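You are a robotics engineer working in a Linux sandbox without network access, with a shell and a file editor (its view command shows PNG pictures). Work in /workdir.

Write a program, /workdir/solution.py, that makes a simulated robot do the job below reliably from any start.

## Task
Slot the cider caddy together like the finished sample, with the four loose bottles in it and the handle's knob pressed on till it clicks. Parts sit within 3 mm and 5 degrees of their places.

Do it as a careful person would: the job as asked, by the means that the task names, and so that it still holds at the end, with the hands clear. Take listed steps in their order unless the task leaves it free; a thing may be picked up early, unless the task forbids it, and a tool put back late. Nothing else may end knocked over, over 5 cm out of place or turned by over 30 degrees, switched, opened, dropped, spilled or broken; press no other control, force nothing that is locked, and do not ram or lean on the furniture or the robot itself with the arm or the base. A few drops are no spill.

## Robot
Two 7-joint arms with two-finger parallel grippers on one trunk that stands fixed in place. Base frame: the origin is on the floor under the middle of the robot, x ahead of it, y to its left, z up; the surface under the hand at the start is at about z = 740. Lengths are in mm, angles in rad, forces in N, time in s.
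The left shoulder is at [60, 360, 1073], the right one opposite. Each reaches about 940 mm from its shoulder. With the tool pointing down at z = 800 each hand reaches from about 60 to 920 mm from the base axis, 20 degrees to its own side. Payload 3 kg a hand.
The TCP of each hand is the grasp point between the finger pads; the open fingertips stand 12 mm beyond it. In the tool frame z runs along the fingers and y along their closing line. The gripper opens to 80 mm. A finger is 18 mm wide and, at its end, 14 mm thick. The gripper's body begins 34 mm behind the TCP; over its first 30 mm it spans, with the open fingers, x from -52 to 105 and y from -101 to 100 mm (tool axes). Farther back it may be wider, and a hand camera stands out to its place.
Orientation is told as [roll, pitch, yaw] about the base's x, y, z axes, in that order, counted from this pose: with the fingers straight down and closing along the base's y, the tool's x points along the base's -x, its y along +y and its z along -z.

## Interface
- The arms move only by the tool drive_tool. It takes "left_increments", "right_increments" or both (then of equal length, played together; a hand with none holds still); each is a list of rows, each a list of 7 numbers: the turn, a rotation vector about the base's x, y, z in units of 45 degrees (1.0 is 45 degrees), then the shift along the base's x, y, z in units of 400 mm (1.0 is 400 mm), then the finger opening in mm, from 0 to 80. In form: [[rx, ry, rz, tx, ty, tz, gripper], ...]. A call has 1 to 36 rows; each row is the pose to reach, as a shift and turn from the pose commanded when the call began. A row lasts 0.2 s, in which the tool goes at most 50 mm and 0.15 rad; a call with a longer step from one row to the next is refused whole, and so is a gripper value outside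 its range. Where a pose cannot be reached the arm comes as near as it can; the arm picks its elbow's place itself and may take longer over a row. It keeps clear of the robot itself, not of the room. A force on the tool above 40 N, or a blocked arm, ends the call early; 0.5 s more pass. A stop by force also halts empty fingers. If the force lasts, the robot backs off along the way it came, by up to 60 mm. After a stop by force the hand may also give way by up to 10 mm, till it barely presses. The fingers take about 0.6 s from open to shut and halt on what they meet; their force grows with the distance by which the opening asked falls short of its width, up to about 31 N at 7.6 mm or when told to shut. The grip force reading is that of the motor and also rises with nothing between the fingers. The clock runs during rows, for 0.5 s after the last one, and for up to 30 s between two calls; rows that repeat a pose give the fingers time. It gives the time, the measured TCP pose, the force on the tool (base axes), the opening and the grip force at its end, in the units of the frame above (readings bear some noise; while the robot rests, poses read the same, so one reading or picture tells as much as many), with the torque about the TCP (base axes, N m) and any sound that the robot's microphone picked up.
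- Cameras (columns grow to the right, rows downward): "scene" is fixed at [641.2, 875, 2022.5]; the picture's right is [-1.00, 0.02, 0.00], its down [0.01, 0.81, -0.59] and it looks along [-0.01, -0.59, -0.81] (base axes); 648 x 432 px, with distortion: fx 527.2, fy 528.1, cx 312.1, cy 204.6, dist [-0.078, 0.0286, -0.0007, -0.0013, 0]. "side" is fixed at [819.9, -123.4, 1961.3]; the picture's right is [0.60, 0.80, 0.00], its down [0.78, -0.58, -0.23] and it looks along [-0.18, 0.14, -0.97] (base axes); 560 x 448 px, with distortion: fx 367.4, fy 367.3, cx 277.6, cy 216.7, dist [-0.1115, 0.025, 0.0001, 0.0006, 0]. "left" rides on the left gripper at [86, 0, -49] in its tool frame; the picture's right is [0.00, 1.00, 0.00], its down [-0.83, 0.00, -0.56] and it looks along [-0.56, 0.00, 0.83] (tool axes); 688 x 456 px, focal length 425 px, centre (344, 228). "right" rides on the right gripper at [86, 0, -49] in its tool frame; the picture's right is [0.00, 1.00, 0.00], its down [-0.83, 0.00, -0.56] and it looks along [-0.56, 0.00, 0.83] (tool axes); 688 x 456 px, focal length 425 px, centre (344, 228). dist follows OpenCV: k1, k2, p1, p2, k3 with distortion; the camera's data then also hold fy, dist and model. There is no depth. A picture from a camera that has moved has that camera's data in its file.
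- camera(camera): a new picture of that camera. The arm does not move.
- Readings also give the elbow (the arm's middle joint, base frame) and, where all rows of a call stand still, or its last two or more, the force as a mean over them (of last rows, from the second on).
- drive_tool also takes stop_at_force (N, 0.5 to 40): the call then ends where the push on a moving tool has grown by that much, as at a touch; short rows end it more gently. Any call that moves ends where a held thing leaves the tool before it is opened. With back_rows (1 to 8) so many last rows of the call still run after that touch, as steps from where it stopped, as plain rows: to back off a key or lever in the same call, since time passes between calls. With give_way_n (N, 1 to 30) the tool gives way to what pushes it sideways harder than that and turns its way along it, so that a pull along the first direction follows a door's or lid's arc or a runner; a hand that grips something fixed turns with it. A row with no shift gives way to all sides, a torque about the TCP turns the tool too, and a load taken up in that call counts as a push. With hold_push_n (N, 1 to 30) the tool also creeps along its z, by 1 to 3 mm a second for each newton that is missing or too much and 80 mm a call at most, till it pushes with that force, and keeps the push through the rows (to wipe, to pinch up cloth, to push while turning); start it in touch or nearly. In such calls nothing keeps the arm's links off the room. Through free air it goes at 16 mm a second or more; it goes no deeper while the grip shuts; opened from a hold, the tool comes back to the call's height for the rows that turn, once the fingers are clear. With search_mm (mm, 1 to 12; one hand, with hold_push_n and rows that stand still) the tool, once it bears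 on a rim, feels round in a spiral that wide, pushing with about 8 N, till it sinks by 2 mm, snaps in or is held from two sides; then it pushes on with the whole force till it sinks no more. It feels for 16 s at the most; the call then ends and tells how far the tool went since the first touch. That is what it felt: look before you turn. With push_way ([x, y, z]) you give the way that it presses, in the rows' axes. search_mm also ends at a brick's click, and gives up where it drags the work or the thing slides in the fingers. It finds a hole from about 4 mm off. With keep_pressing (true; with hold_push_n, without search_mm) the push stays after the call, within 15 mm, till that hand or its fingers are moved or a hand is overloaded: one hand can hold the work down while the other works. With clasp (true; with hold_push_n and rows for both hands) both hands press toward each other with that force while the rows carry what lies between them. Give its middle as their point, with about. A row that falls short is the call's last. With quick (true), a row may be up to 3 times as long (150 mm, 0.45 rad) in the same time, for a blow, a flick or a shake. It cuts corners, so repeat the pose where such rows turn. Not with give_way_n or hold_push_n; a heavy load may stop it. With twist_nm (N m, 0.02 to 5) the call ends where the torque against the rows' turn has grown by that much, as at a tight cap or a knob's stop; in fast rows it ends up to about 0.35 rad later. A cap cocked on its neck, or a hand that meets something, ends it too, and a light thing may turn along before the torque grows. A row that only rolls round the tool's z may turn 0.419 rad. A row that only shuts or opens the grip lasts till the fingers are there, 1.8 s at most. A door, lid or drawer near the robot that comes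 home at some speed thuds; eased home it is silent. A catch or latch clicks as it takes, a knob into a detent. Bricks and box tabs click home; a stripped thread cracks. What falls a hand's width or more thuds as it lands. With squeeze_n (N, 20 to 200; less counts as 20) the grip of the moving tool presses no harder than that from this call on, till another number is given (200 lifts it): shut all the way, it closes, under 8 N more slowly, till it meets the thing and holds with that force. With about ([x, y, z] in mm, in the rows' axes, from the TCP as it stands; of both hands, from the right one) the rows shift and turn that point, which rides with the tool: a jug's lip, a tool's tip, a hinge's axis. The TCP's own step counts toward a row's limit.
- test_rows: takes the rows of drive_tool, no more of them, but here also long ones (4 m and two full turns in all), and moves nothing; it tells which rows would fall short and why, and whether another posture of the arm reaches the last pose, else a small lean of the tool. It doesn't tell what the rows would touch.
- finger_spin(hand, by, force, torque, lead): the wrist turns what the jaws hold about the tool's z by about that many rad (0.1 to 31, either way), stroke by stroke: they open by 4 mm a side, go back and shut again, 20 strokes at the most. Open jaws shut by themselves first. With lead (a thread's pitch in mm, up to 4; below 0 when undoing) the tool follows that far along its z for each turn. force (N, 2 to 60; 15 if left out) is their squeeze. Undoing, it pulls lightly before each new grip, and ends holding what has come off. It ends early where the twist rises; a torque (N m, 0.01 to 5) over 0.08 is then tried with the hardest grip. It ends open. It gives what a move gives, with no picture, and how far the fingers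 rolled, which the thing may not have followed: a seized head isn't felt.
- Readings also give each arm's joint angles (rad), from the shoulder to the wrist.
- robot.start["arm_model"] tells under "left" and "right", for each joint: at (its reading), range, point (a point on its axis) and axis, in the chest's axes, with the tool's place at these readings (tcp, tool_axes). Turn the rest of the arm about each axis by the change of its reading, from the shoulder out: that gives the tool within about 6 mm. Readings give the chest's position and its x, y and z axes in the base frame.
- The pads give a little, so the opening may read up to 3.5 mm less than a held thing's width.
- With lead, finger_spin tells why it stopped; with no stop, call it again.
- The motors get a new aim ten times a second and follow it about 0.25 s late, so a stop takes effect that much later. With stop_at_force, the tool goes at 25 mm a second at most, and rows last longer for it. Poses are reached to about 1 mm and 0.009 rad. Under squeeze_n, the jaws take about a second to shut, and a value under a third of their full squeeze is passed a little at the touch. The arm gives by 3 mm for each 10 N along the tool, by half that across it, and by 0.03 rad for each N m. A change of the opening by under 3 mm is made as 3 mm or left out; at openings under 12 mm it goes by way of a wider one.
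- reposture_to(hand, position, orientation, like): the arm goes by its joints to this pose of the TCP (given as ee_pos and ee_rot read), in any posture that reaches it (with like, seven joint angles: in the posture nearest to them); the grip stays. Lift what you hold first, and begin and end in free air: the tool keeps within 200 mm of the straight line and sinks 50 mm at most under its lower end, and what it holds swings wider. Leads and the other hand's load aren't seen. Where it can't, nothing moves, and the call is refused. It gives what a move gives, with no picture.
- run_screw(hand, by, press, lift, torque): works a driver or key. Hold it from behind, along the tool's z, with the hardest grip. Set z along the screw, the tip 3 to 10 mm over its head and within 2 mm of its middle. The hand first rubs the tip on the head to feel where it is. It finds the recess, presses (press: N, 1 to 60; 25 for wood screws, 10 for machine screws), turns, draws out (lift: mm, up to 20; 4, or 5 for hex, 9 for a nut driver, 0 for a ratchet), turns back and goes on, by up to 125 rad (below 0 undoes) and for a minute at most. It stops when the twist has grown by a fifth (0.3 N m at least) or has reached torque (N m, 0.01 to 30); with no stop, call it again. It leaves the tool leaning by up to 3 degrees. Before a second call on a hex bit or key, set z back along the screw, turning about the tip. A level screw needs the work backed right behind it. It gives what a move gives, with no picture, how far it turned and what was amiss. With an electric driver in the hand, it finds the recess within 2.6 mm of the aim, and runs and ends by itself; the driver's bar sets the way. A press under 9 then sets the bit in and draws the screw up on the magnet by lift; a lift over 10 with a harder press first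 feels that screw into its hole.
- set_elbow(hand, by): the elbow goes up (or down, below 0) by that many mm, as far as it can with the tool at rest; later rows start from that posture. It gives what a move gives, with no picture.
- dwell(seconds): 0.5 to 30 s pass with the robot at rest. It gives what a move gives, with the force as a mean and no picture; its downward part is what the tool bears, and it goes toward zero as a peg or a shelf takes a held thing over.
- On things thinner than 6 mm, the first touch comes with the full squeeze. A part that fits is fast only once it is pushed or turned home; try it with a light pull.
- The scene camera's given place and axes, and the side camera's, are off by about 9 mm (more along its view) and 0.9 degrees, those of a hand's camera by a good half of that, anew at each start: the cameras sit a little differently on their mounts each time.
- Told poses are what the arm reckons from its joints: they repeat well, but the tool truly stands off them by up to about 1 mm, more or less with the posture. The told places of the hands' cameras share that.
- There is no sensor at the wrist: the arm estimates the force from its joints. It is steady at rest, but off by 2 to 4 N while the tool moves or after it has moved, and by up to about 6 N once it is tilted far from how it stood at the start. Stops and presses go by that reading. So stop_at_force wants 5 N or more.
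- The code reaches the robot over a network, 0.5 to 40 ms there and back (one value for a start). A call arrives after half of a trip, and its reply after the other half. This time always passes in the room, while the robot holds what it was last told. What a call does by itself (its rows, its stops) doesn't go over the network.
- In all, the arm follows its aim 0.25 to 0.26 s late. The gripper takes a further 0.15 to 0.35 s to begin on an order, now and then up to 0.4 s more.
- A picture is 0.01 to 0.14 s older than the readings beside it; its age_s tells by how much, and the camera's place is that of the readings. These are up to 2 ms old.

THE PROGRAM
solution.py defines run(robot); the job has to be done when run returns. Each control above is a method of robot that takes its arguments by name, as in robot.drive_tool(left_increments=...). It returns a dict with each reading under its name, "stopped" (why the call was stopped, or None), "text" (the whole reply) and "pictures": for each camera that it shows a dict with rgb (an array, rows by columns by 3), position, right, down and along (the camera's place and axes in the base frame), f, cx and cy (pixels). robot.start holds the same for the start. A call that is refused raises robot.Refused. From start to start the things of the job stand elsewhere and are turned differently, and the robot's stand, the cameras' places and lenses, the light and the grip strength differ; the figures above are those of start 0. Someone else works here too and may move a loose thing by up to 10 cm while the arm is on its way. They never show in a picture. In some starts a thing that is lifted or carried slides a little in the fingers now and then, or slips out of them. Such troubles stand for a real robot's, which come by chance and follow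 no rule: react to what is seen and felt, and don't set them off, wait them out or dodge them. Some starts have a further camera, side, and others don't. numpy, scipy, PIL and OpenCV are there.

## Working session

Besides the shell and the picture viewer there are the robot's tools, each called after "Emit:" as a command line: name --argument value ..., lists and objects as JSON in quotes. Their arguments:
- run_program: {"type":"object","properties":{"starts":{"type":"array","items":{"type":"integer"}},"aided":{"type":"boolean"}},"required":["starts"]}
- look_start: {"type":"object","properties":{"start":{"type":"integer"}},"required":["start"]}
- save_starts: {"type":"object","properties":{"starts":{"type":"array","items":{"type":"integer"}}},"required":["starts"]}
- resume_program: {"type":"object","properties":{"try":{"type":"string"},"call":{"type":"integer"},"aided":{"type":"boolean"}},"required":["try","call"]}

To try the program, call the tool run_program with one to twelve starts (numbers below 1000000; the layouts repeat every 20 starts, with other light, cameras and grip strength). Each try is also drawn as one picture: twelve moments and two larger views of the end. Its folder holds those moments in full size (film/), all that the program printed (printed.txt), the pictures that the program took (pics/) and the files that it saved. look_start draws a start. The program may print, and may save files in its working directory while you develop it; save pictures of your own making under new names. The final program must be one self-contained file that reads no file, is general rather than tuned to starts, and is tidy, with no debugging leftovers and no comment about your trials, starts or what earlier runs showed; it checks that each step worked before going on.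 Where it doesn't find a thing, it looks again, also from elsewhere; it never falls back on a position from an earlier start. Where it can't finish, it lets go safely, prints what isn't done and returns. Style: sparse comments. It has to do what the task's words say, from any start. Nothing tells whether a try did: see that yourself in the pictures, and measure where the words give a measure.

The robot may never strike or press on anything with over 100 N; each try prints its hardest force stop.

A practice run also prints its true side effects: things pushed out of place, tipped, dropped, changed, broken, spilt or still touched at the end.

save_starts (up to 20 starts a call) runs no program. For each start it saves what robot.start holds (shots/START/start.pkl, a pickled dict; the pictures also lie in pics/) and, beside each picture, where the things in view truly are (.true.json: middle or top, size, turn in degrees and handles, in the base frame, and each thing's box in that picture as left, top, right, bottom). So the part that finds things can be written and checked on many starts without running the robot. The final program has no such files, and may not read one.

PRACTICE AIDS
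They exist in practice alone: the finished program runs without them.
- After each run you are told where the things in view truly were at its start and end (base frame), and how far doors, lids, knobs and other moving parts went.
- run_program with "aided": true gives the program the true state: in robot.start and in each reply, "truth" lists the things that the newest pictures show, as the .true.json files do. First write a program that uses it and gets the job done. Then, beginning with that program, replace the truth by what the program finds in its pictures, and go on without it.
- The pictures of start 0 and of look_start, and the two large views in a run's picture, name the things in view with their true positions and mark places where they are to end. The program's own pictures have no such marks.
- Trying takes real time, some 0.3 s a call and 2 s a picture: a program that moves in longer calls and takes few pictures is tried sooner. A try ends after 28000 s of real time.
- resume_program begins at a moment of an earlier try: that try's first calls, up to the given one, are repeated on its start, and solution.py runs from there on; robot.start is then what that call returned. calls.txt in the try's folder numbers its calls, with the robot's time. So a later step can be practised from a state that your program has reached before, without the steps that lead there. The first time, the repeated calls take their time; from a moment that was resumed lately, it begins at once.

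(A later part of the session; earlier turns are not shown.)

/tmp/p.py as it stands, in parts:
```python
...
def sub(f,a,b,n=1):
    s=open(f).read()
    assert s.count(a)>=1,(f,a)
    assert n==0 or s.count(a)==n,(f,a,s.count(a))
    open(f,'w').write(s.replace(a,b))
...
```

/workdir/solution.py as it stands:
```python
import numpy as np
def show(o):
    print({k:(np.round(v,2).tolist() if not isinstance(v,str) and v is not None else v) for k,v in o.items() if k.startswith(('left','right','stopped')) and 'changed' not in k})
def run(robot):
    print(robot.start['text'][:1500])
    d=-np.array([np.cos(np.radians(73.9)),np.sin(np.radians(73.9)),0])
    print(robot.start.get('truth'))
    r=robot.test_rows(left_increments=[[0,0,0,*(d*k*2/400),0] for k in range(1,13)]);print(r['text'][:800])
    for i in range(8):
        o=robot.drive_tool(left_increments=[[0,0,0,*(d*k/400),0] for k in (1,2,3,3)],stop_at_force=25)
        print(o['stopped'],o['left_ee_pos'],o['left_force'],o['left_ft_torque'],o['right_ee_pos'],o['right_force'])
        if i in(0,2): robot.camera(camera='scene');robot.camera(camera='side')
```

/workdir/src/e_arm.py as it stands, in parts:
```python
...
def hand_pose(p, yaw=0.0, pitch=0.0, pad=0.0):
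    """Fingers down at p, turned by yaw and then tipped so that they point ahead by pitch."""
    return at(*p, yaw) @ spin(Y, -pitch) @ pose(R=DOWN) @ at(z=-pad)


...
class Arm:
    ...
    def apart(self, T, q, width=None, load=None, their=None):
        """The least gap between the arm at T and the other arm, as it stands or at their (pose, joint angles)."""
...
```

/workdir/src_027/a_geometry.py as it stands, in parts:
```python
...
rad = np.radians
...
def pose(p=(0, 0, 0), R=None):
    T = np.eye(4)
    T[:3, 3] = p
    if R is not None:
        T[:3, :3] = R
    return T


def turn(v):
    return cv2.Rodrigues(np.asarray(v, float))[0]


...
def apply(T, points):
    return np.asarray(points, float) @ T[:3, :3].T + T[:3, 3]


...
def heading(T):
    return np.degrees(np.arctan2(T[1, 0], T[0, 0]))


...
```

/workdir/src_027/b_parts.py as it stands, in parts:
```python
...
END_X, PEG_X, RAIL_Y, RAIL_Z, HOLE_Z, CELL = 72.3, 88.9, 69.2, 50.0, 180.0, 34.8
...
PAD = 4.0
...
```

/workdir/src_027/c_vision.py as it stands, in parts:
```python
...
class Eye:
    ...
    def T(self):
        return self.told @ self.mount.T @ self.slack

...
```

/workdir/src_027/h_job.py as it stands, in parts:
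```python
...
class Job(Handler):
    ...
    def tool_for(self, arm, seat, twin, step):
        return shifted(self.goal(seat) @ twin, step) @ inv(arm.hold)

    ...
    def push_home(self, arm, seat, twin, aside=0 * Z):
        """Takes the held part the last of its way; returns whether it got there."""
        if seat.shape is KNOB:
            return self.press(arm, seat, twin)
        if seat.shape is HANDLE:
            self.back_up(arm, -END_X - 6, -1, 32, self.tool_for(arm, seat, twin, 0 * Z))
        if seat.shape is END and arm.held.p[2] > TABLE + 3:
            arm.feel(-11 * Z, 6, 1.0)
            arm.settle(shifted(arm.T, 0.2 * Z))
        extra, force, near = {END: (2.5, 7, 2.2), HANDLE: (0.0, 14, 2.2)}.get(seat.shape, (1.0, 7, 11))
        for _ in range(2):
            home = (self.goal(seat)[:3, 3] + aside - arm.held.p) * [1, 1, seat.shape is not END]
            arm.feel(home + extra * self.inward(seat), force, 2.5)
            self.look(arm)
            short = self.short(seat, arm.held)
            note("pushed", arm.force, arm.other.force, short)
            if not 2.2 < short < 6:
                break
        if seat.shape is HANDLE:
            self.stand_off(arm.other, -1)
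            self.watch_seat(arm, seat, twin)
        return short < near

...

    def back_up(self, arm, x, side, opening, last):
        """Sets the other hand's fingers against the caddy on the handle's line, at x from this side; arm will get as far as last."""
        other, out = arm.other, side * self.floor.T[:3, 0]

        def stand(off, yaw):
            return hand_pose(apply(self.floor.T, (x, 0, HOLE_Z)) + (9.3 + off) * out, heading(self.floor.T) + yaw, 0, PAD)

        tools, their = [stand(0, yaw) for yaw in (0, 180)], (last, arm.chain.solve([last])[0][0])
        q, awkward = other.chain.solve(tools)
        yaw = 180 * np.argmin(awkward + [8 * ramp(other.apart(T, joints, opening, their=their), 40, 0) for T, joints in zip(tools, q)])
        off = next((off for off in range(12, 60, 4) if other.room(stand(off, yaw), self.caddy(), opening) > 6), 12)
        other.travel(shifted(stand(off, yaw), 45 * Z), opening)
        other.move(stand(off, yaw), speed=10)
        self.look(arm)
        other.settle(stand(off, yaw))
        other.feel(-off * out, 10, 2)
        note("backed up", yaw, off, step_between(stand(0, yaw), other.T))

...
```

```bash
cd /workdir && grep -H "load floor" runs/02*/notes.txt runs/01[5-9]*/notes.txt | cut -c6-150; sed -n 14,66p src/g_plan.py
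```

```text
022_start10/notes.txt:load floor 0.0 0.78/362 [-0.03  0.09 -0.8   0.05  0.48 -0.03] [0.78 0.75 0.75 0.01 0.62 0.63]
022_start11/notes.txt:load floor 0.0 0.75/214 [-0.07  0.16  0.5  -0.22  0.13 -0.16] [0.75 0.7  0.69 0.7  0.61 0.61]
022_start5/notes.txt:load floor 0.0 0.87/272 [ 0.23 -0.35  0.1  -0.11 -0.12  0.14] [0.87 0.81 0.81 0.81]
022_start6/notes.txt:load floor 0.0 0.56/227 [ 0.06 -0.19 -0.21 -0.2  -0.06  0.21] [ 0.56  0.5   0.5   0.5   0.41  0.41  0.36  0.37 -0.1  -0.04 -
022_start8/notes.txt:load floor 0.0 0.84/359 [ 0.27 -0.18 -0.64 -0.24  0.51 -0.05] [0.84 0.77 0.47 0.04 0.74 0.74]
022_start9/notes.txt:load floor 0.0 0.90/274 [ 0.05 -0.31  0.51 -0.09 -0.06  0.2 ] [0.9  0.84 0.84 0.83]
023_start21/notes.txt:load floor 0.0 0.94/286 [ 0.23 -0.04 -0.61 -0.03 -0.34  0.04] [0.94 0.87 0.87 0.87 0.08]
023_start23/notes.txt:load floor 0.0 0.96/269 [-0.2  -0.29 -0.04  0.13  0.03  0.08] [0.96]
023_start32/notes.txt:load floor 0.15 0.87/261 [-1.85 -0.67 -0.1   0.14 -1.48  0.4 ] [0.54 0.46 0.47 0.46 0.48 0.65 0.69]
023_start34/notes.txt:load floor 0.0 0.83/253 [ 0.39  0.02 -0.03  0.15 -0.16  0.14] [0.83 0.76 0.75 0.65 0.1  0.62 0.63]
023_start35/notes.txt:load floor 0.06 0.66/337 [ 0.08 -0.21 -3.86  0.12  0.06 -0.13] [ 0.32  0.59  0.58  0.12  0.04  0.41  0.41  0.35  0.34 -0.05
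023_start36/notes.txt:load floor 0.0 0.78/386 [-0.25 -0.7  -1.53 -0.03  1.02 -0.44] [0.78 0.59 0.48 0.27 0.12 0.67 0.66]
025_start24/notes.txt:load floor 0.0 0.83/296 [ 0.37  0.14 -1.29 -0.24 -0.77 -0.12] [0.83 0.69 0.69 0.68 0.06 0.69 0.69]
025_start27/notes.txt:load floor 0.0 0.87/271 [ 0.21 -0.57 -0.25 -0.12 -0.35  0.13] [0.87 0.79 0.79 0.04 0.04]
025_start33/notes.txt:load floor 0.0 0.85/370 [ 0.03  0.28 -0.68  0.05  0.29  0.12] [ 0.85  0.81  0.75 -0.01  0.07  0.73  0.71]
025_start39/notes.txt:load floor 0.0 0.87/220 [ 0.09 -0.28 -0.07 -0.05  0.03  0.15] [0.87 0.8  0.79 0.79 0.1 ]
028_start103/notes.txt:load floor 0.0 0.92/263 [ 0.01  0.13  0.26  0.15  0.12 -0.01] [0.92 0.85 0.85 0.85 0.12]
    return [Grasp(hand_pose(point, yaw, sign * pitch, PAD), width, cost + abs(pitch - easy) / 50)
            for point in points for pitch in pitches for sign in ((1, -1) if pitch % 180 else (1,))]


def shy(lean, height):
    """How far a leaning hand stays short of a point at this height, for its fingertips to clear the table."""
    return max(0, 8 + (9.5 * abs(np.sin(rad(lean))) + 2.4 - height) / np.cos(rad(lean)))


def lying(points, leans, width, height, yaw=0, roll=0):
    """Grasps of a part that lies on its side, closing along its y (yaw 0), its x (yaw 90) or its z (roll 90)."""
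    return [Grasp(at(*point, yaw) @ spin(X, roll) @ hand_pose((0, 0, 0), 0, lean + 90 - roll, PAD + shy(lean, height)) @ at(yaw=flip),
                  width, abs(lean) / 50) for point in points for lean in leans for flip in (0, 180)]


def pinches(board):
    """Grasps by the faces, all round a board's rim."""
    rim = np.flatnonzero(board.n2[:, 1] > 0.9)[5::10]
    return [Grasp(hand_pose((point - 9 * n) * [1, 0, 1], 0, np.degrees(np.arctan2(-n[0], n[2])) + lean, PAD), 2 * board.high[1], 1 + abs(lean) / 50)
            for point, n in zip(board.points[rim], board.n1[rim]) for lean in (0, 40, -40)]


DIVIDER_GRASPS = (fan([(21, 0, 49), (-21, 0, 49)], (0, 15, 30), 8) + fan([(42, 0, 49), (-42, 0, 49)], (0, 15, 30, 42), 8, cost=0.3)
                  + fan([(52, 0, 50), (-52, 0, 50)], (0, 20, 40, 55), 8, cost=1.2))
GRASPS = {
    FLOOR: fan([(81, 0, 21), (-81, 0, 21)], (0, 15), 44),
    END: fan([(0, 0, 194)], (0, 15, 30), 12),
    RAIL: fan([(19, 0, 44), (-19, 0, 44)], (0, 8, 20), 8) + fan([(38, 0, 42), (-38, 0, 42)], (0, 15, 30), 8, cost=1.0),
    LOWER: DIVIDER_GRASPS,
    UPPER: DIVIDER_GRASPS,
    PEG: (fan([(0, 0, 42)], (0, 20, 40), 26, 90) + fan([(0, 6, 45), (0, -6, 45)], (38, 41, 44, 59, 63), 26, 90)
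          + fan([(0, 0, 42)], (0, 20, 40), 20, cost=0.3)),
    BOTTLE: fan([(0, 0, 122)], (0, 15, 25, 35), 28),
    KNOB: fan([(0, 0, 13)], (0,), 28) + fan([(0, 0, 15)], (20, 35), 28) + fan([(1, 0, 15.5), (-1, 0, 15.5)], (48,), 28, cost=1),
    HANDLE: fan([(0, 0, 3.2)], (90,), 28, easy=90),
    HOLDER: fan([(0, 0, 22), (48, 0, 22)], (0, 20, 35), 50),
    REST: fan([(55, 0, 18)], (0, 15), 44),
}
# Further grasps, only to get a fallen part up again.
LEANS = 0, 20, -20, 40, -40
ROUGH = {
    END: pinches(END),
    RAIL: pinches(RAIL) + lying([(x, 0, 25) for x in (0, 25, -25, 50, -50)], (0, 15, -15, 30, -30), 50, 4, roll=90),
    **{d: pinches(d) + lying([(x, 0, 30) for x in (22, -22, 50, -50)], (0, 15, -15, 30, -30), 60, 4, roll=90) for d in (LOWER, UPPER)},
    PEG: (lying([(0, 0, 39)], LEANS, 26, 10, 90) + lying([(0, 0, 39), (0, 0, 14)], LEANS, 20, 13)
          + lying([(0, 0, 26)], (0, 25, -25), 52, 10, roll=90) + lying([(0, 0, 26)], (0, 25, -25), 52, 13, 90, 90)
          + fan([(0, 0, 12)], (180, 160), 20, easy=180) + fan([(2.5, 0, 12), (-2.5, 0, 12)], (135,), 20, easy=180)),
    BOTTLE: lying([(0, 0, 55)], (0, -25, 25, -45), 51, 25) + lying([(0, 0, 25)], (25, 50), 51, 25) + lying([(0, 0, 122)], (0, -25, -50), 28, 25),
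    KNOB: (lying([(0, 0, 11)], LEANS, 28, 14) + lying([(0, 0, 10.5)], (0,), 21, 11, roll=90)
           + fan([(0, 0, 8)], (180, 160), 28, easy=180) + fan([(1, 0, 5.5), (-1, 0, 5.5)], (132,), 28, easy=180)),
    HANDLE: lying([(0, 0, 6)], (0, 30, 55), 28, 14) + lying([(0, 0, z) for z in (45, 85, 130, 174)], (0, 30, -30, -55), 16, 8),
}
SMALL, BOARDS, STANDS = (PEG, KNOB, BOTTLE), (END, RAIL, LOWER, UPPER), (RACK, HOLDER, REST)
```

```bash
cd /workdir && cat > q.py <<'EOF'
from p import *
sub(H,'''    def back_up(self, arm, x, side, opening, last):
        """Sets the other hand's fingers against the caddy on the handle's line, at x from this side; arm will get as far as last."""
        other, out = arm.other, side * self.floor.T[:3, 0]

        def stand(off, yaw):
            return hand_pose(apply(self.floor.T, (x, 0, HOLE_Z)) + (9.3 + off) * out, heading(self.floor.T) + yaw, 0, PAD)
''','''    def back_up(self, arm, x, side, opening, last, lean=0):
        """Sets the other hand's fingers against the caddy on the handle's line, at x from this side.

        The arm will get as far as last; leaning the other hand away keeps the two wrists apart.
        """
        other, out = arm.other, side * self.floor.T[:3, 0]

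        def stand(off, yaw):
            tips = pose(apply(self.floor.T, (x, 0, HOLE_Z - 8)) + off * out, turn(rad(lean) * np.cross(Z, out)))
            return tips @ hand_pose(9.3 * out + 8 * Z, heading(self.floor.T) + yaw, 0, PAD)
''')
sub(H,'self.back_up(arm, -END_X - 6, -1, 32, self.tool_for(arm, seat, twin, 0 * Z))','self.back_up(arm, -END_X - 6, -1, 32, self.tool_for(arm, seat, twin, 0 * Z), lean=16)')
EOF
python3 q.py; cat t.py sum.sh tf.py dev.py | cut -c1-220; sed -n 300,345p src/g_plan.py
```

```text
from mock import *
import signal
class TO(BaseException): pass
def h(*a): raise TO('timeout')
signal.signal(signal.SIGALRM,h)
for s in map(int,sys.argv[1:]):
    j,r=mjob(s);t0=time.time()
    print('=====',s);signal.alarm(270)
    try: j.build()
    except (Trouble,Stuck,TO) as e:
        print("FAIL",e,[f.name for f in traceback.extract_tb(e.__traceback__)]);pickle.dump(([(t.name,t.T) for t in j.things],None,j.outline),open(f'/tmp/stuck{s}.pkl','wb'))
    print('cpu %.0f'%(time.time()-t0),max(HI+[0]),'calls',r.n,'t %.0f'%r.t,flush=True)
    HI.clear();cv2.imwrite(f'v/m{s}.png',top(j))
grep -v -E "^(backed|centre|TROUBLE|/tmp|  reply|grip|touch|pushed|placed|no touch|press|inspect|click|site cost|watch|spot)" | awk '/^fill/{printf "%s:%s:%s ",substr($2,1,3),($3=="divider"?$4:$3),($3=="divider"?$5:$4);n
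# tf.py seed n : mock with one part lying at a random place when its turn comes
from mock import *
import signal
class TO(BaseException): pass
def h(*a): raise TO('timeout')
signal.signal(signal.SIGALRM,h)
def staged(st,shape,rng):
    j,r=mjob(st);NOTE_FILE[0]=open('/dev/null','w')
    j.floor=j.loose(FLOOR)[0]
    f=f'/tmp/site{st}.pkl'
    if not os.path.exists(f):
        site,sl=j.choose_site();pickle.dump((site,[(j.things.index(t),T) for t,T in sl.items()]),open(f,'wb'))
    site,sl=pickle.load(open(f,'rb'));j.site=site
    for k,T in sl: j.slide_by(j.things[k],T[:3,3]-j.things[k].p)
    for t in j.crowd(site): t.T=next(j.spots(t,lies(t.shape)[0],[Thing(WORK,site)]))
    j.floor.T=site;j.laid=True
    seats=[s for s in j.seats if s.shape is shape];seat=seats[rng.integers(len(seats))]
    for s in j.seats[:j.seats.index(seat)]:
        t=min(j.loose(s.shape),key=lambda t:norm(t.p-j.goal(s)[:3,3]));t.T=j.goal(s);s.thing=t
    j.inspected=len(j.caddy())
    thing=min(j.loose(shape),key=lambda t:norm(t.p-j.goal(seat)[:3,3]));a,b=thing.middle,apply(j.goal(seat),shape.middle)
    L=lies(shape)
    for _ in range(999):
        k=rng.integers(1,len(L)) if len(L)>1 else 0
        p=a+(b-a)*rng.random()+rng.normal(size=3)*60;thing.T=levelled(shape,at(*p[:2],TABLE,rng.random()*360)@L[k]) if k!=2 or shape is not KNOB else at(*p[:2],TABLE)@L[k]
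        if inset(j.outline,thing.hull).min()>0 and all(between(thing,t,5)>0 for t in j.things if t is not thing): break
    NOTE_FILE[0]=None
    return j,seat,thing,k
if __name__=='__main__':
  for n in map(int,sys.argv[1:]):
    rng=np.random.default_rng(n);shape=[LOWER,END,PEG,RAIL,BOTTLE,HANDLE,KNOB,UPPER][n%8];st=[0,1,3,5,9,14,16,19][rng.integers(8)]
    j,seat,thing,k=staged(st,shape,rng);t0=time.time()
    print('=====',f'{n}/{st}/{shape.name[:3]}{k}/{thing.middle[0]:.0f},{thing.middle[1]:.0f}/gap{min(between(thing,t,60) for t in j.things if t is not thing):.0f}');signal.alarm(200)
    im=top(j,[thing.hull],.5);j.things[:]=[t for t in j.things if t is thing or t not in j.loose(shape)]
    try:
        for _ in range(8):
            try: j.advance();j.missing.clear()
            except Trouble as e:
                print('T:',e,[f.name for f in traceback.extract_tb(e.__traceback__)][2:]);j.learn_from(e);j.recover()
            if thing in j.caddy(): break
        else: raise Stuck('loop')
    except (Trouble,Stuck,TO) as e:
        print("FAIL",e,[f.name for f in traceback.extract_tb(e.__traceback__)][2:]);cv2.imwrite(f'v/f{n}.png',im)
    signal.alarm(0);print('cpu %.0f'%(time.time()-t0),flush=True)
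import sys,os,glob,json,pickle,time
_src=''.join(open(f).read() for f in sorted(glob.glob('/workdir/src/*.py')))
open('/tmp/built.py','w').write(_src)
exec(compile(_src,'/tmp/built.py','exec'))
np.set_printoptions(precision=2,suppress=True,linewidth=200)
CAM0=pose((86,0,-48.2),turn([-0.468,-0.468,1.5193]))
def toolof(p): return pose(p['position'],np.array([p['right'],p['down'],p['along']]).T)@inv(CAM0)
def truth_things(tr):
    out=[]
    for x in tr:
        n=x['name'];c=x['centre'];T=at(c[0],c[1],x['foot_top_z'][0],x['yaw'])
        if n=='caddy floor': out.append(Thing(FLOOR,T))
        elif n=='caddy end': out.append(Thing(END,T))
        elif n=='caddy rail':
            out.append(Thing(RAIL,T))
            out.append(Thing(RACK,at(c[0],c[1],740,x['yaw']+(0 if c[1]>[y for y in tr if y['name']=='caddy floor'][0]['centre'][1] else 180))))
        elif n=='caddy divider': out.append(Thing(UPPER if x['tilt']>90 else LOWER,T))
        elif n=='locking peg': out.append(Thing(PEG,T))
        elif n=='pear cider bottle': out.append(Thing(BOTTLE,T))
        elif n=='handle knob': out.append(Thing(KNOB,T))
        elif n=='key holder': out.append(Thing(HOLDER,T))
        elif n=='caddy handle':
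            out.append(Thing(HANDLE,at(*c,x['yaw'])@spin(X,90)@at(z=-93.5)))
            out.append(Thing(REST,at(c[0],c[1],740,x['yaw']-90)))
    return out
def truth(s): return truth_things(json.load(open(f'/workdir/shots/{s}/pics/000_scene.true.json'))['things'])
def overlay(view,things,S=2,reach=3,crop=None):
    im=cv2.resize(view.rgb[...,::-1].astype(np.uint8),None,fx=S,fy=S,interpolation=cv2.INTER_CUBIC)
    for t in things:
        e=Edges(view,t,[o for o in things if o is not t],reach)
        if not e.count: continue
        r=e.residuals()
        for q,a,w in zip(view.project(apply(t.T,e.points)),r,e.weights):
            cv2.circle(im,tuple(int(v) for v in (q+.5)*S*4-2),4,(0,255,0) if abs(a)<1.2 and w>.1 else (0,0,255),-1,cv2.LINE_AA,2)
    return im
def tile(ims,out,cols):
    h=max(i.shape[0] for i in ims); w=max(i.shape[1] for i in ims)
    M=np.zeros((-(-len(ims)//cols)*h,cols*w,3),np.uint8)
    for k,i in enumerate(ims): M[k//cols*h:k//cols*h+i.shape[0],k%cols*w:k%cols*w+i.shape[1]]=i
    cv2.imwrite(out,M)
def faces(shape,things,views,reach=3,fold=(0,1),thr=0.12,minw=6):
    keys={};rows=[]
    lathe=isinstance(shape.solids[0],Lathe)
    def key(p,n):
        p=p.copy();n=n.copy()
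        if lathe:
            r=np.hypot(*p[:2]);n=np.array([(n[:2]@p[:2])/r,0,n[2]]);p=np.array([r,0,p[2]])
        for a in fold:
            if p[a]<0: p[a]*=-1;n[a]*=-1
        n=np.round(n,2)+0.
        k=(tuple(n.tolist()),round(float(n@p)*2)/2 if np.abs(n).max()>.99 else ('z',int(p[2]//(10 if lathe else 25))*(10 if lathe else 25)))
        return keys.setdefault(k,len(keys))
    for v in views:
        for t in things:
            if t.shape is not shape: continue
            e=Edges(v,t,[o for o in things if o is not t],reach)
            if not e.count: continue
            r=e.residuals();J=e.slopes()[0][:,:3]
            for i,k in enumerate(e.index):
                n1,n2=shape.n1[k],shape.n2[k]
                if e.weights[i]<.2: continue
                if n1@n2>.95: c=[J[i]@n1/2,J[i]@n2/2]
                else: c=J[i]@np.linalg.pinv(np.array([n1,n2]))
                rows.append((key(shape.points[k],n1),key(shape.points[k],n2),c[0],c[1],r[i],e.weights[i]))
    A=np.zeros((len(rows),len(keys)));r=np.array([x[4] for x in rows]);w0=np.array([x[5] for x in rows])
    for i,x in enumerate(rows): A[i,x[0]]+=x[2];A[i,x[1]]+=x[3]
    d=np.zeros(len(keys))
    for s in (3,2,1,.7,.5,.5):
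        w=w0/(1+((r+A@d)/s)**2);H=A.T@(w[:,None]*A)+np.eye(len(keys))*.5;d=-np.linalg.solve(H,A.T@(w*r))
    sd=np.sqrt(np.diag(np.linalg.inv(H)))
    print('==',shape.name)
    for k,i in sorted(keys.items(),key=lambda x:str(x[0])):
        if abs(d[i])>thr and sd[i]<1/np.sqrt(minw): print('  ',k,'%+.2f +-%.2f'%(d[i],sd[i]*.5))
def readings(o,h): return pose(o[h+'_ee_pos'],Rotation.from_euler('xyz',o[h+'_ee_rot']).as_matrix()@DOWN)
def load(run):
    d=glob.glob(f'/workdir/runs/{run:03d}_*')[0];log=pickle.load(open(d+'/log.pkl','rb'))
    files=[f for f in sorted(glob.glob(d+'/pics/*.png'),key=lambda f:int(os.path.basename(f).split('_')[0])) if '/000_' not in f];out=[];k=0
    for n,kw,o in log:
        if o and 'left_ee_pos' in o: last=o
        if n=='camera':
            h=kw['camera'];p=dict(o['pictures'][h]);p['rgb']=cv2.imread(files[k])[...,::-1].copy();p['file']=os.path.basename(files[k]);k+=1
            p['hand']=h;p['o']=last;p['truth']=o.get('truth');out.append(p)
    return log,out
def loads(run,start):
    d=glob.glob(f'/workdir/runs/{run:03d}_start{start}')[0];log=pickle.load(open(d+'/log.pkl','rb'))
    files=[f for f in sorted(glob.glob(d+'/pics/*.png'),key=lambda f:int(os.path.basename(f).split('_')[0])) if '/000_' not in f];out=[];k=0
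    for n,kw,o in log:
        if o and 'left_ee_pos' in o: last=o
        if n=='camera':
            h=kw['camera'];p=dict(o['pictures'][h]);p['rgb']=cv2.imread(files[k])[...,::-1].copy();p['file']=os.path.basename(files[k]);k+=1
            p['hand']=h;p['o']=last;p['truth']=o.get('truth');out.append(p)
    return log,out
def survey(s):
    log,pics=loads(5 if s<3 else 6,s);m={'left':Mount(),'right':Mount()}
    return [mkview(p,m[p['hand']]) for p in pics],m,pics
PAL=np.array([(128,128,128),(130,200,240),(255,80,0),(0,200,0),(20,40,140),(0,255,255)],np.float32)
def paint(c):
    c=np.stack(c,-1)/255;return np.clip((c@PAL)/np.maximum(c.sum(2,keepdims=True),1),0,255).astype(np.uint8)
SH={s.name:s for s in (FLOOR,END,RAIL,PEG,RACK,REST,LOWER,UPPER,HOLDER,KNOB,HANDLE,BOTTLE)}
def solved(s):
    vs,m,pics=survey(s);th,ms,sl=pickle.load(open('/workdir/res.pkl','rb'))[s]
    for h in m: m[h].T=ms[h]
    for v,a in zip(vs,sl): v.slack=a
    return vs,m,[Thing(SH[n],T) for n,T in th]
def around(im,view,p,r,S):
    c=(view.project(p)*S).astype(int);im=cv2.copyMakeBorder(im,r,r,r,r,0);c=np.clip(c,0,np.array(im.shape[1::-1])-2*r)
    return im[c[1]:c[1]+2*r,c[0]:c[0]+2*r]

def mkview(p,mount):
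    h=p['hand'];o='left' if h=='right' else 'right';T=readings(p['o'],h);U=readings(p['o'],o)
    v=View(p,T,mount,fingers(BLIND,T,p['o'][h+'_width'])+[Thing(PALM,U)]+fingers(FINGER,U,p['o'][o+'_width']));v.rgb=p['rgb'];v.tool=T;v.file=p['file'];return v
class End(BaseException): pass
class Replay:
    class Refused(Exception): pass
    def __init__(s,run,start,stop=None):
        s.log,pics=loads(run,start);s.pics=iter(pics);s.k=0;s.start=s.log[0][2];s.stop=stop;s.file=None
    def __getattr__(s,n):
        def f(**kw):
            s.k+=1
            if s.k>=len(s.log) or s.k==s.stop: raise End(f'log ends at {s.k}')
            m,_,o=s.log[s.k]
            if m!=n: raise End(f'diverged at {s.k}: {n} vs {m}')
            if o is None: raise s.Refused('x')
            if n=='camera':
                p=next(s.pics);s.file=p['file'];return {'pictures':{kw['camera']:p}}
            return o
        return f
def world(run,s):
    th,ms,ol=pickle.load(open(f'/workdir/runs/{run:03d}_start{s}/world.pkl','rb'));m={h:Mount() for h in ms}
    for h in m: m[h].T=ms[h]
    log,pics=loads(run,s)
    return [mkview(p,m[p['hand']]) for p in pics],[Thing(SH[n],T) for n,T in th],m
def faces_multi(shape,data,**k):
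    # merge starts by giving faces() per-view thing lists
    import types
    keys={};rows=[];lathe=shape.round;fold=k.get('fold',(0,1));bz=k.get('bz',10 if lathe else 25)
    def key(p,n):
        p=p.copy();n=n.copy()
        if lathe:
            r=np.hypot(*p[:2]);n=np.array([(n[:2]@p[:2])/r,0,n[2]]);p=np.array([r,0,p[2]])
        for a in fold:
            if p[a]<0: p[a]*=-1;n[a]*=-1
        n=np.round(n,1 if lathe else 2)+0.
        kk=(tuple(n.tolist()),round(float(n@p)*2)/2 if np.abs(n).max()>.99 and not (lathe and n[0]) else ('z',int(p[2]//bz)*bz))
        return keys.setdefault(kk,len(keys))
    for views,things,free in data:
      for v in views:
        for t in free:
            if t.shape is not shape or not v.faces(t): continue
            e=Edges(v,t,[o for o in things if o is not t],3)
            if not e.count: continue
            r=e.residuals();J=e.slopes()[0][:,:3]
            for i,k_ in enumerate(e.index):
                n1,n2=shape.n1[k_],shape.n2[k_]
                if e.weights[i]<.2: continue
                c=[J[i]@n1/2,J[i]@n2/2] if n1@n2>.95 else J[i]@np.linalg.pinv(np.array([n1,n2]))
                rows.append((key(shape.points[k_],n1),key(shape.points[k_],n2),c[0],c[1],r[i],e.weights[i]))
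    A=np.zeros((len(rows),len(keys)));r=np.array([x[4] for x in rows]);w0=np.array([x[5] for x in rows])
    for i,x in enumerate(rows): A[i,x[0]]+=x[2];A[i,x[1]]+=x[3]
    d=np.zeros(len(keys))
    for s in (3,2,1,.7,.5,.5):
        w=w0/(1+((r+A@d)/s)**2);H=A.T@(w[:,None]*A)+np.eye(len(keys))*.5;d=-np.linalg.solve(H,A.T@(w*r))
    sd=np.sqrt(np.diag(np.linalg.inv(H)))
    print('==',shape.name,'; '.join(f"{k_[0]} {k_[1]} {d[i]:+.1f}" for k_,i in sorted(keys.items(),key=lambda x:str(x[0])) if abs(d[i])>.2 and sd[i]<.3))
        giver, taker, thing = first.arm, second.arm, first.thing
        hand = giver.body(at(), first.grasp.release, NOTHING)
        spare = min(between(a, b, 16) for by in (0, 30, -30) for a in hand
                    for b in taker.body(backed(relative, by) if by >= 0 else at(z=-by) @ relative, second.grasp.opening, NOTHING))
        if spare < 3:
            return np.inf, None
        turns = [hand_pose((0, 0, 0), yaw - 90 * giver.sign, lean) @ at(yaw=twist)
                 for yaw in (-60, -30, 0, 30, 60) for lean in (0, 25, 45, 65, 85) for twist in range(0, 360, 30)]
        turns = [T for T in turns if (T @ relative)[2, 2] < 0.1 and (T @ relative)[1, 2] * giver.sign > -0.2]
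        if not turns:
            return np.inf, None

        def awkwardness(tools):
            return giver.chain.solve(tools)[1] + taker.chain.solve([T @ relative for T in tools])[1]

        easiest = np.argsort(awkwardness([shifted(T, (560, 0, 930)) for T in turns]))[:6]
        tools = [shifted(turns[k], p) for k in easiest for p in itertools.product((480, 560, 640), (-220, -110, 0, 110, 220), (860, 920, 980, 1050))]
        costs = awkwardness(tools) + [(T[2, 3] - TABLE) / 150 + 2 * ramp(norm((T - self.floor.T)[:2, 3]), 220, 120) for T in tools]
        things = [t for t in self.things if t is not thing]
        for k in np.argsort(costs)[:np.isfinite(costs).sum()]:
            T, their = tools[k], tools[k] @ relative
            paths = {giver: [T, backed(T, 75)], taker: [their, backed(their, 75)]}
            if (giver.room(T, things, load=(thing.shape, inv(first.grasp.T))) > 25
                    and all(self.stance(arm, path, things, 80) < 4 for arm, path in paths.items())):
                return costs[k] + 3 * ramp(spare, 16, 3), T
        return np.inf, None

    def plan_handover(self, thing, goal, way, ignored=(), limit=26.0, arms=None):
        """The best way for one arm to take a thing as it lies and to pass it to the other, which puts it at the goal."""
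        things = [t for t in self.things if t is not thing and t not in ignored]
        best = Plan(limit)
        for arm in () if self.tightness(thing.shape, goal, way, things) > 8 else arms or self.arms:
            firsts = self.takes(arm.other, thing, ignored)[:8]
            puts = [(grasp, *self.putting(arm, grasp, thing.shape, goal, way, things)) for grasp in GRASPS[thing.shape] if firsts]
            seconds = [Plan(cost + grasp.cost, thing, arm, grasp, None, put, goal, way) for grasp, cost, put in puts if put is not None]
            pairs = sorted(itertools.product(firsts, seconds), key=lambda pair: pair[0].cost + pair[1].cost)
            for (first, second), twin in itertools.product(pairs[:60], twins(thing.shape)[::6 if thing.shape.round else 1]):
                if first.cost + second.cost + 3.5 < best.cost:
                    cost, meeting = self.meeting(first, second, inv(first.grasp.T) @ twin @ second.grasp.T)
                    if first.cost + second.cost + cost < best.cost:
                        best = Plan(first.cost + second.cost + cost, thing, arm, second.grasp, twin, second.put, goal, way)
                        best.giver, best.meeting = first, meeting
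        return best

    def openings(self, thing, others, ground, rubbing):
        """Shifts along the table that are free for a part, those first after which a hand has most room to take it.
```

```bash
cd /workdir && (python3 t.py 0 1 2 3 4 5 6 7 8 9 > /tmp/ma.txt 2>&1 &  sleep 3; python3 t.py 10 11 12 13 14 15 16 17 18 19 > /tmp/mb.txt 2>&1; wait); cat /tmp/ma.txt /tmp/mb.txt | grep -E "^(=====|FAIL|cpu|Setback|backed up)" | cut -c1-110 | awk '/^=====/{printf "\n%s ",$2;next}/^backed/{printf "[%s %s] ",$3,$4;next}{printf "%s | ",$0}'
```

```text
Still running in the background as job /tmp/bash_jobs.1000/11bfaadb6947 (pid 14489).
```

```bash
cd /workdir; cat /tmp/bash_jobs.1000/11bfaadb6947/rc 2>/dev/null; pgrep -fa "t.py"; cat /tmp/ma.txt /tmp/mb.txt | grep -E "^(=====|FAIL|cpu|Setback|backed up)" | cut -c1-110 | awk '/^=====/{printf "\n%s ",$2;next}/^backed/{printf "[%s %s] ",$3,$4;next}{printf "%s | ",$0}'
```

```text
0

0 [0 12] [180 12] [180 12] cpu 149 274 calls 409 t 864 | 
1 [0 12] [180 12] [180 12] cpu 146 281 calls 412 t 876 | 
2 [0 12] [180 12] [180 12] cpu 99 324 calls 378 t 789 | 
3 [0 12] [180 12] [180 12] cpu 109 324 calls 376 t 789 | 
4 [180 12] [180 12] [180 12] cpu 124 274 calls 385 t 821 | 
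5 [0 12] [180 12] [180 12] cpu 102 254 calls 381 t 814 | 
6 [0 12] [180 12] [180 12] cpu 113 254 calls 373 t 781 | 
7 [0 12] [180 12] [180 12] cpu 123 254 calls 395 t 853 | 
8 [0 12] [180 12] [180 12] cpu 93 324 calls 383 t 770 | 
9 [0 12] [180 12] [180 12] cpu 125 274 calls 391 t 814 | 
10 [0 12] [180 12] [180 12] cpu 133 254 calls 394 t 824 | 
11 [0 12] [180 12] [180 12] cpu 151 262 calls 399 t 848 | 
12 [0 12] [180 12] [180 12] cpu 85 324 calls 362 t 757 | 
13 [180 12] [180 12] [180 12] cpu 107 324 calls 408 t 868 | 
14 [0 12] [180 12] [180 12] cpu 93 373 calls 353 t 745 | 
15 [0 12] [180 12] [180 12] cpu 100 324 calls 401 t 815 | 
16 [0 12] [180 12] [180 12] cpu 106 254 calls 372 t 767 | 
17 [0 12] [180 12] [180 12] cpu 95 274 calls 392 t 831 | 
18 [0 12] [180 12] [180 12] cpu 134 303 calls 409 t 861 | 
19 [0 12] [180 12] [180 12] cpu 103 274 calls 343 t 713 | 
```

```bash
cd /workdir && python3 mkfinal.py && awk 'length>140{print FILENAME":"FNR": "$0}' src/*.py | grep -v "note(" ; cat mkfinal.py; head -30 solution.py
```

```text
unused def run
2628 lines; longest 167 ; over 140: 19
src/b_parts.py:58: BOTTLE = Shape("bottle", [Lathe(BROWN, [(0, 0), (23.5, 0), (25.5, 3), (25.5, 72), (22.3, 84), (15.3, 98), (12.3, 110), (12, 126), (0, 126)]),
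src/d_search.py:196:         own, free = (random.permutation(np.flatnonzero(ok))[:n] for ok, n in ((shape.distance(inner) < -1, 60), (shape.distance(outer) > 5, 30)))
src/e_arm.py:286:             stones += [hand_pose(end[:3, 3] * [1, 1, 0] + inward * by + Z * z, self.chain.twist(end)) for by in (0, 120) for z in heights[::-2]]
src/e_arm.py:288:             y, yaw = (1 - share) * np.array([self.T[1, 3], self.chain.twist(self.T)]) + share * np.array([goal[1, 3], self.chain.twist(goal)])
src/f_bench.py:136:             cost[k] += 1.5 * (norm(eye[:3, 3] - target) / distance - 1) + gap(arm.T, T)[0] / 1000 + abs(arm.chain.twist(T) - arm.chain.twist(arm.T)) / 300
src/g_plan.py:32:     return [Grasp(hand_pose((point - 9 * n) * [1, 0, 1], 0, np.degrees(np.arctan2(-n[0], n[2])) + lean, PAD), 2 * board.high[1], 1 + abs(lean) / 50)
src/g_plan.py:61:     BOTTLE: lying([(0, 0, 55)], (0, -25, 25, -45), 51, 25) + lying([(0, 0, 25)], (25, 50), 51, 25) + lying([(0, 0, 122)], (0, -25, -50), 28, 25),
src/g_plan.py:158:     return np.stack(np.meshgrid(np.linspace(-x, x, int(2 * x / step) + 1), np.linspace(-y, y, int(2 * y / step) + 1), [z]), -1).reshape(-1, 3)
src/g_plan.py:245:         return [tool, shifted(tool, 40 * Z)] + [shifted(tool, step * share) for step in way for share in (0.5, 1)] + [shifted(tool, step + 45 * Z) for step in way[:1]]
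src/g_plan.py:316:         tools = [shifted(turns[k], p) for k in easiest for p in itertools.product((480, 560, 640), (-220, -110, 0, 110, 220), (860, 920, 980, 1050))]
src/g_plan.py:377:         solid = ndimage.minimum_filter(heights, 3 if thing.shape in BOARDS else 1).ravel() > (4 if thing.shape in BOARDS else 0.85 * heights.max())
src/g_plan.py:380:         presses = [(shifted(hand, top), norm(top - thing.middle) / 25 + 4 * (1 + hand[2, 2])) for top in tops[::len(tops) // 7 + 1] for hand in hands]
src/g_plan.py:386:                 if self.stance(arm, [shifted(tool, by * share + z * Z) for share, z in ((1, 0), (0.5, 0), (0, 0), (0, 40), (1, 40))], others, 0) < 12:
src/g_plan.py:431:         sites = np.array([present] + [at(x, y, TABLE, yaw) for x in range(470, 721, 8) for y in range(-160, 161, 8) for yaw in range(42, 139, 8)])
src/g_plan.py:457:         return [t for shape in shapes for t in self.loose(shape) if stand.distance(t.hull).min() < 3 and norm((t.middle - stand.middle)[:2]) < 70]
src/g_plan.py:530:         travel = norm(grid - here, axis=1) / 300 + 2 * ramp(np.minimum(*(norm(grid - arm.chain.shoulder, axis=1) for arm in self.arms)), 700, 900)
src/h_job.py:125:             quality = fit({**free, **(extra or {})}, views, self.things, reaches, [(members, self.floor.T, spread(5, 0.15, 0.6, 2))], slack=slack)
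src/h_job.py:190:             plan = self.plan_handover(thing, spot, UP) if both_hands else self.plan(thing, spot, UP, limit=15, grasps=all_grasps(thing.shape))
src/h_job.py:285:             quality = fit({resting: FIXED}, views, others, (4, 2), [([resting], pose(resting.middle), spread(15, 0.01, 0.01, 8))], slack=slack)
import ast,glob,re,collections,sys
src=''.join(open(f).read() for f in sorted(glob.glob('/workdir/src/*.py')) if 'z_note' not in f)
src=''.join(l for l in src.splitlines(True) if not re.match(r'\s*note\(.*\)\s*$',l))
assert 'note(' not in src
tree=ast.parse(src);out=sys.argv[1] if len(sys.argv)>1 else '/workdir/solution.py';open(out,'w').write(src)
words=collections.Counter(re.findall(r'\w+',src))
for n in ast.walk(tree):
    if isinstance(n,(ast.FunctionDef,ast.ClassDef)) and words[n.name]==1 and not n.name.startswith('__'): print('unused def',n.name)
    if isinstance(n,ast.Name) and isinstance(n.ctx,ast.Store) and words[n.id]==1: print('unused name',n.id)
    if isinstance(n,ast.Attribute) and isinstance(n.ctx,ast.Store) and words[n.attr]==1: print('unused attr',n.attr)
    if isinstance(n,ast.FunctionDef):
        load={x.id for x in ast.walk(n) if isinstance(x,ast.Name) and isinstance(x.ctx,ast.Load)}
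        for x in {x.id for x in ast.walk(n) if isinstance(x,ast.Name) and isinstance(x.ctx,ast.Store)}|{a.arg for a in n.args.args}:
            if x not in load and x not in('_','self'): print('unused local',n.name,x)
print(len(src.splitlines()),'lines; longest',max(map(len,src.splitlines())),'; over 140:',sum(len(l)>140 for l in src.splitlines()))
"""Slots the cider caddy together with two arms, guided by the hand cameras."""
import itertools
from collections import Counter
from contextlib import suppress

import cv2
import numpy as np
from scipy import ndimage
from scipy.sparse.csgraph import dijkstra
from scipy.spatial.transform import Rotation

TABLE = 740.0
X, Y, Z = np.eye(3)
DOWN = np.diag([-1.0, 1.0, -1.0])
rad = np.radians
norm = np.linalg.norm


# ---------------------------------------------------------------- poses

def pose(p=(0, 0, 0), R=None):
    T = np.eye(4)
    T[:3, 3] = p
    if R is not None:
        T[:3, :3] = R
    return T


def turn(v):
    return cv2.Rodrigues(np.asarray(v, float))[0]
```

```bash
cd /workdir && cat src/f_bench.py
```

```text
# ---------------------------------------------------------------- the table and what stands on it

ASSEMBLED = (
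    [(FLOOR, at())] + [(END, at(s * END_X, 0, 0, 90)) for s in (1, -1)] + [(RAIL, at(0, s * RAIL_Y, RAIL_Z)) for s in (1, -1)]
    + [(LOWER, at(z=BOARD_TOP)), (UPPER, at(z=BOARD_TOP, yaw=90))] + [(PEG, at(s * PEG_X, 0, 3, 90)) for s in (1, -1)]
    + [(BOTTLE, at(s * CELL, t * CELL, BOARD_TOP)) for s in (1, -1) for t in (1, -1)]
    + [(HANDLE, at(END_X + 22, 0, HOLE_Z) @ spin(Y, -90)), (KNOB, at(-END_X - 6.1, 0, HOLE_Z) @ spin(Y, -90))])
STOPS = [((560, 450), 0, 75, 480), ((660, 430), 60, 58, 500), ((820, 470), 0, 55, 520), ((760, 430), -70, 62, 500),
         ((900, 220), -25, 62, 470), ((820, 60), -15, 55, 520), ((560, 60), 0, 75, 480), ((620, 0), -90, 55, 500),
         ((500, 250), -165, 66, 480)]
MORE_STOPS = [((520, 480), 110, 65, 470), ((640, 560), 30, 70, 470), ((880, 420), 15, 70, 430), ((760, 250), 0, 80, 450),
              ((540, 250), -60, 70, 460)]
FIXED = spread(0.01, 0.01)
SLACK = spread(0.5, 0.05)


def racked(divider):
    return [(RACK, at()), (divider, at(0, -55, 8)), (RAIL, at(z=8)), (END, at(0, 55, 8))]


def merit(quality, things):
    """The share of these things' outlines that was found; thin evidence counts for less."""
    return sum(quality[t][0] * quality[t][1] for t in things) / (sum(quality[t][1] for t in things) + 12)


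class Bench:
    def __init__(self, robot):
        self.things = []
        self.arms = self.left, self.right = Arm(robot, "left", self.things), Arm(robot, "right", self.things)
        self.left.other, self.right.other = self.right, self.left
        self.sample, self.outline = [], None

    def loose(self, shape):
        return [t for t in self.things if t.shape is shape and t not in self.sample]

    def tour(self, stops):
        views = []
        for arm in self.arms:
            arm.other.park()
            for (x, y), yaw, elevation, distance in stops:
                try:
                    arm.travel(viewpoint((x, y * arm.sign, TABLE), yaw * arm.sign, elevation, distance), 80)
                except NoWay:
                    continue
                views.append(arm.snap())
            arm.park()
        return views

    def best_match(self, templates, views, area=ROOM, count=3, but=()):
        """Searches for the templates; returns (merit, things) of the likeliest place."""
        known = [t for t in self.things if t not in but]
        places = [(score, template, T) for template in templates for score, T in search(template, views, known, area, count)]
        places.sort(key=lambda place: -place[0])
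        best = 0.0, 0.0, []
        for score, template, T in places[:count]:
            if score < places[0][0] - 0.2:
                break
            for yaw in (0, 90) if template.parts[0][0] is PEG else (0,):
                things = [Thing(shape, T @ at(yaw=yaw) @ local) for shape, local in template.parts]
                seen = [t for t in things if len(things) < 5 or t.shape in (END, RAIL)]
                quality = fit({t: template.play for t in seen}, views, known + things, (12, 7, 4, 2), [(things, T, RESTING)])
                if not any(a.shape is b.shape and norm(a.middle - b.middle) < 20 for a in things for b in known):
                    best = max(best, (merit(quality, seen) + score, merit(quality, seen), things), key=lambda b: b[0])
        return best[1:]

    def calibrate(self, views, reaches):
        things = [t for shape in (FLOOR, END, RAIL, HOLDER) for t in self.loose(shape)]
        free = {t: RESTING if t.shape in (FLOOR, HOLDER) else spread(3, 2, 0.5) for t in things}
        return fit(free, views, self.things, reaches, mounts=[arm.mount for arm in self.arms], slack={v: SLACK for v in views})

    def find_floor(self, views):
        """Finds the floor while the cameras' mounts are still unknown; returns how well it shows, and it."""
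        for _, T in search(Template([(FLOOR, at())], lowest=20), views, []):
            self.things.append(Thing(FLOOR, T))
            quality, floor = self.calibrate(views, (18, 12, 8, 5, 3, 2)), self.things.pop()
            if merit(quality, [floor]) > 0.5:
                return merit(quality, [floor]), [floor]
            for arm in self.arms:
                arm.mount.T = np.eye(4)
        return 0.0, []

    def survey(self):
        """Finds every part, and learns from them how the two cameras sit."""
        for arm in self.arms:
            arm.move(shifted(arm.T, Z * max(0, 1100 - arm.T[2, 3])))
        views, spare = self.tour(STOPS), [STOPS, MORE_STOPS]
        wanted = [("floor", None), ("sample", [Template(ASSEMBLED, lowest=40)])]
        wanted += [("rack", [Template(racked(divider), 360, 16, spread(1, 1.5, 0.3))]) for divider in (LOWER, UPPER)]
        wanted += [("peg holder", [Template([(HOLDER, at())], lowest=12)]),
                   ("handle", [Template([(REST, at()), (HANDLE, at(93.5, 0, 24) @ spin(Y, -90))], 360, 18, spread(2, 1, 2))])]
        wanted += [(shape.name, [standing(shape)]) for shape in (BOTTLE,) * 4 + (PEG, PEG, KNOB)]
        for name, templates in wanted:
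            while True:
                share, things = self.best_match(templates, views) if templates else self.find_floor(views)
                note("survey", name, round(share, 2))
                if share > 0.4 or not spare:
                    break
                views += self.tour(spare.pop())
            if share < 0.3:
                raise Trouble(f"the {name} was not found")
            self.things += things
            self.sample += things * (name == "sample")
        self.sort_dividers(views)
        self.outline = table_outline(views, self.things)
        for arm in self.arms:
            close = []
            for _ in range(3):
                close.append(self.glance(arm, self.loose(FLOOR), 230, unlike=close))
            views += close
            arm.park()
        self.calibrate(views, (4, 2, 2))

    def sort_dividers(self, views):
        """Tells the two dividers apart by where their slots open."""
        pair = self.loose(LOWER) + self.loose(UPPER)
        shares = []
        for divider in pair:
            trials = [Thing(shape, divider.T) for shape in (LOWER, UPPER)]
            others = [t for t in self.things if t is not divider]
            lower, upper = (fit({t: spread(1, 1)}, views, others, (2,))[t][0] for t in trials)
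            shares.append(lower - upper)
        for divider, shape in zip(pair if shares[0] > shares[1] else pair[::-1], (LOWER, UPPER)):
            divider.shape = shape

    def outlooks(self, arm, focus, distance, facing=None, unlike=(), keep_off=()):
        """Tool poses from which this arm's camera shows the things in focus well, the best first."""
        points = np.concatenate([apply(t.T, t.shape.hull[::max(1, len(t.shape.hull) // 24)]) for t in focus])
        target = (points.min(0) + points.max(0)) / 2
        poses = [viewpoint(target, yaw, elevation, distance * farther)
                 for yaw in range(-180, 180, 20) for elevation in (32, 46, 60, 76) for farther in (1, 1.3, 1.7)]
        q, cost = arm.chain.solve(poses)
        for k, T in enumerate(poses):
            eye = T @ LENS
            cost[k] += 1.5 * (norm(eye[:3, 3] - target) / distance - 1) + gap(arm.T, T)[0] / 1000 + abs(arm.chain.twist(T) - arm.chain.twist(arm.T)) / 300
            cost[k] += sum(4 * ramp(eye[:3, 2] @ view.T[:3, 2], 0.4, 1) for view in unlike)
            cost[k] += 0 if facing is None else 2.5 * (1 - abs(eye[:3, 2] @ facing))
        things = [t for t in self.things if t is not arm.held]
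        others = [t for t in things if t not in focus] + arm.other.body()[:3]
        good = []
        for k in np.argsort(cost)[:np.isfinite(cost).sum()]:
            if len(good) > 2 and cost[k] > sorted(good)[2][0]:
                break
            eye = Eye(poses[k], arm.mount, fingers(BLIND, poses[k], 80))
            seen = np.mean(eye.inside(eye.project(points), 10) & (eye.first(points, others + eye.hands, 3)[0] < 0))
            if len(good) > 2 and cost[k] + 6 * (1 - seen) > sorted(good)[2][0]:
                continue
            if (seen > 0.3 and arm.room(poses[k], things, 80, q=q[k], limit=36) > 35 and arm.apart(poses[k], q[k], 80) > 50
                    and all(arm.apart(poses[k], q[k], 80, their=state) > 50 for state in keep_off)):
                good.append((cost[k] + 6 * (1 - seen), k))
        return [poses[k] for _, k in sorted(good)]

    def approach(self, arm, focus, distance, **wishes):
        for T in self.outlooks(arm, focus, distance, **wishes):
            try:
                return arm.travel(T, 80)
            except NoWay:
                continue
        raise NoWay(f"the {arm.side} camera cannot get a view of the {focus[0].name}")

    def glance(self, arm, focus, distance, **wishes):
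        self.approach(arm, focus, distance, **wishes)
        return arm.snap()
```

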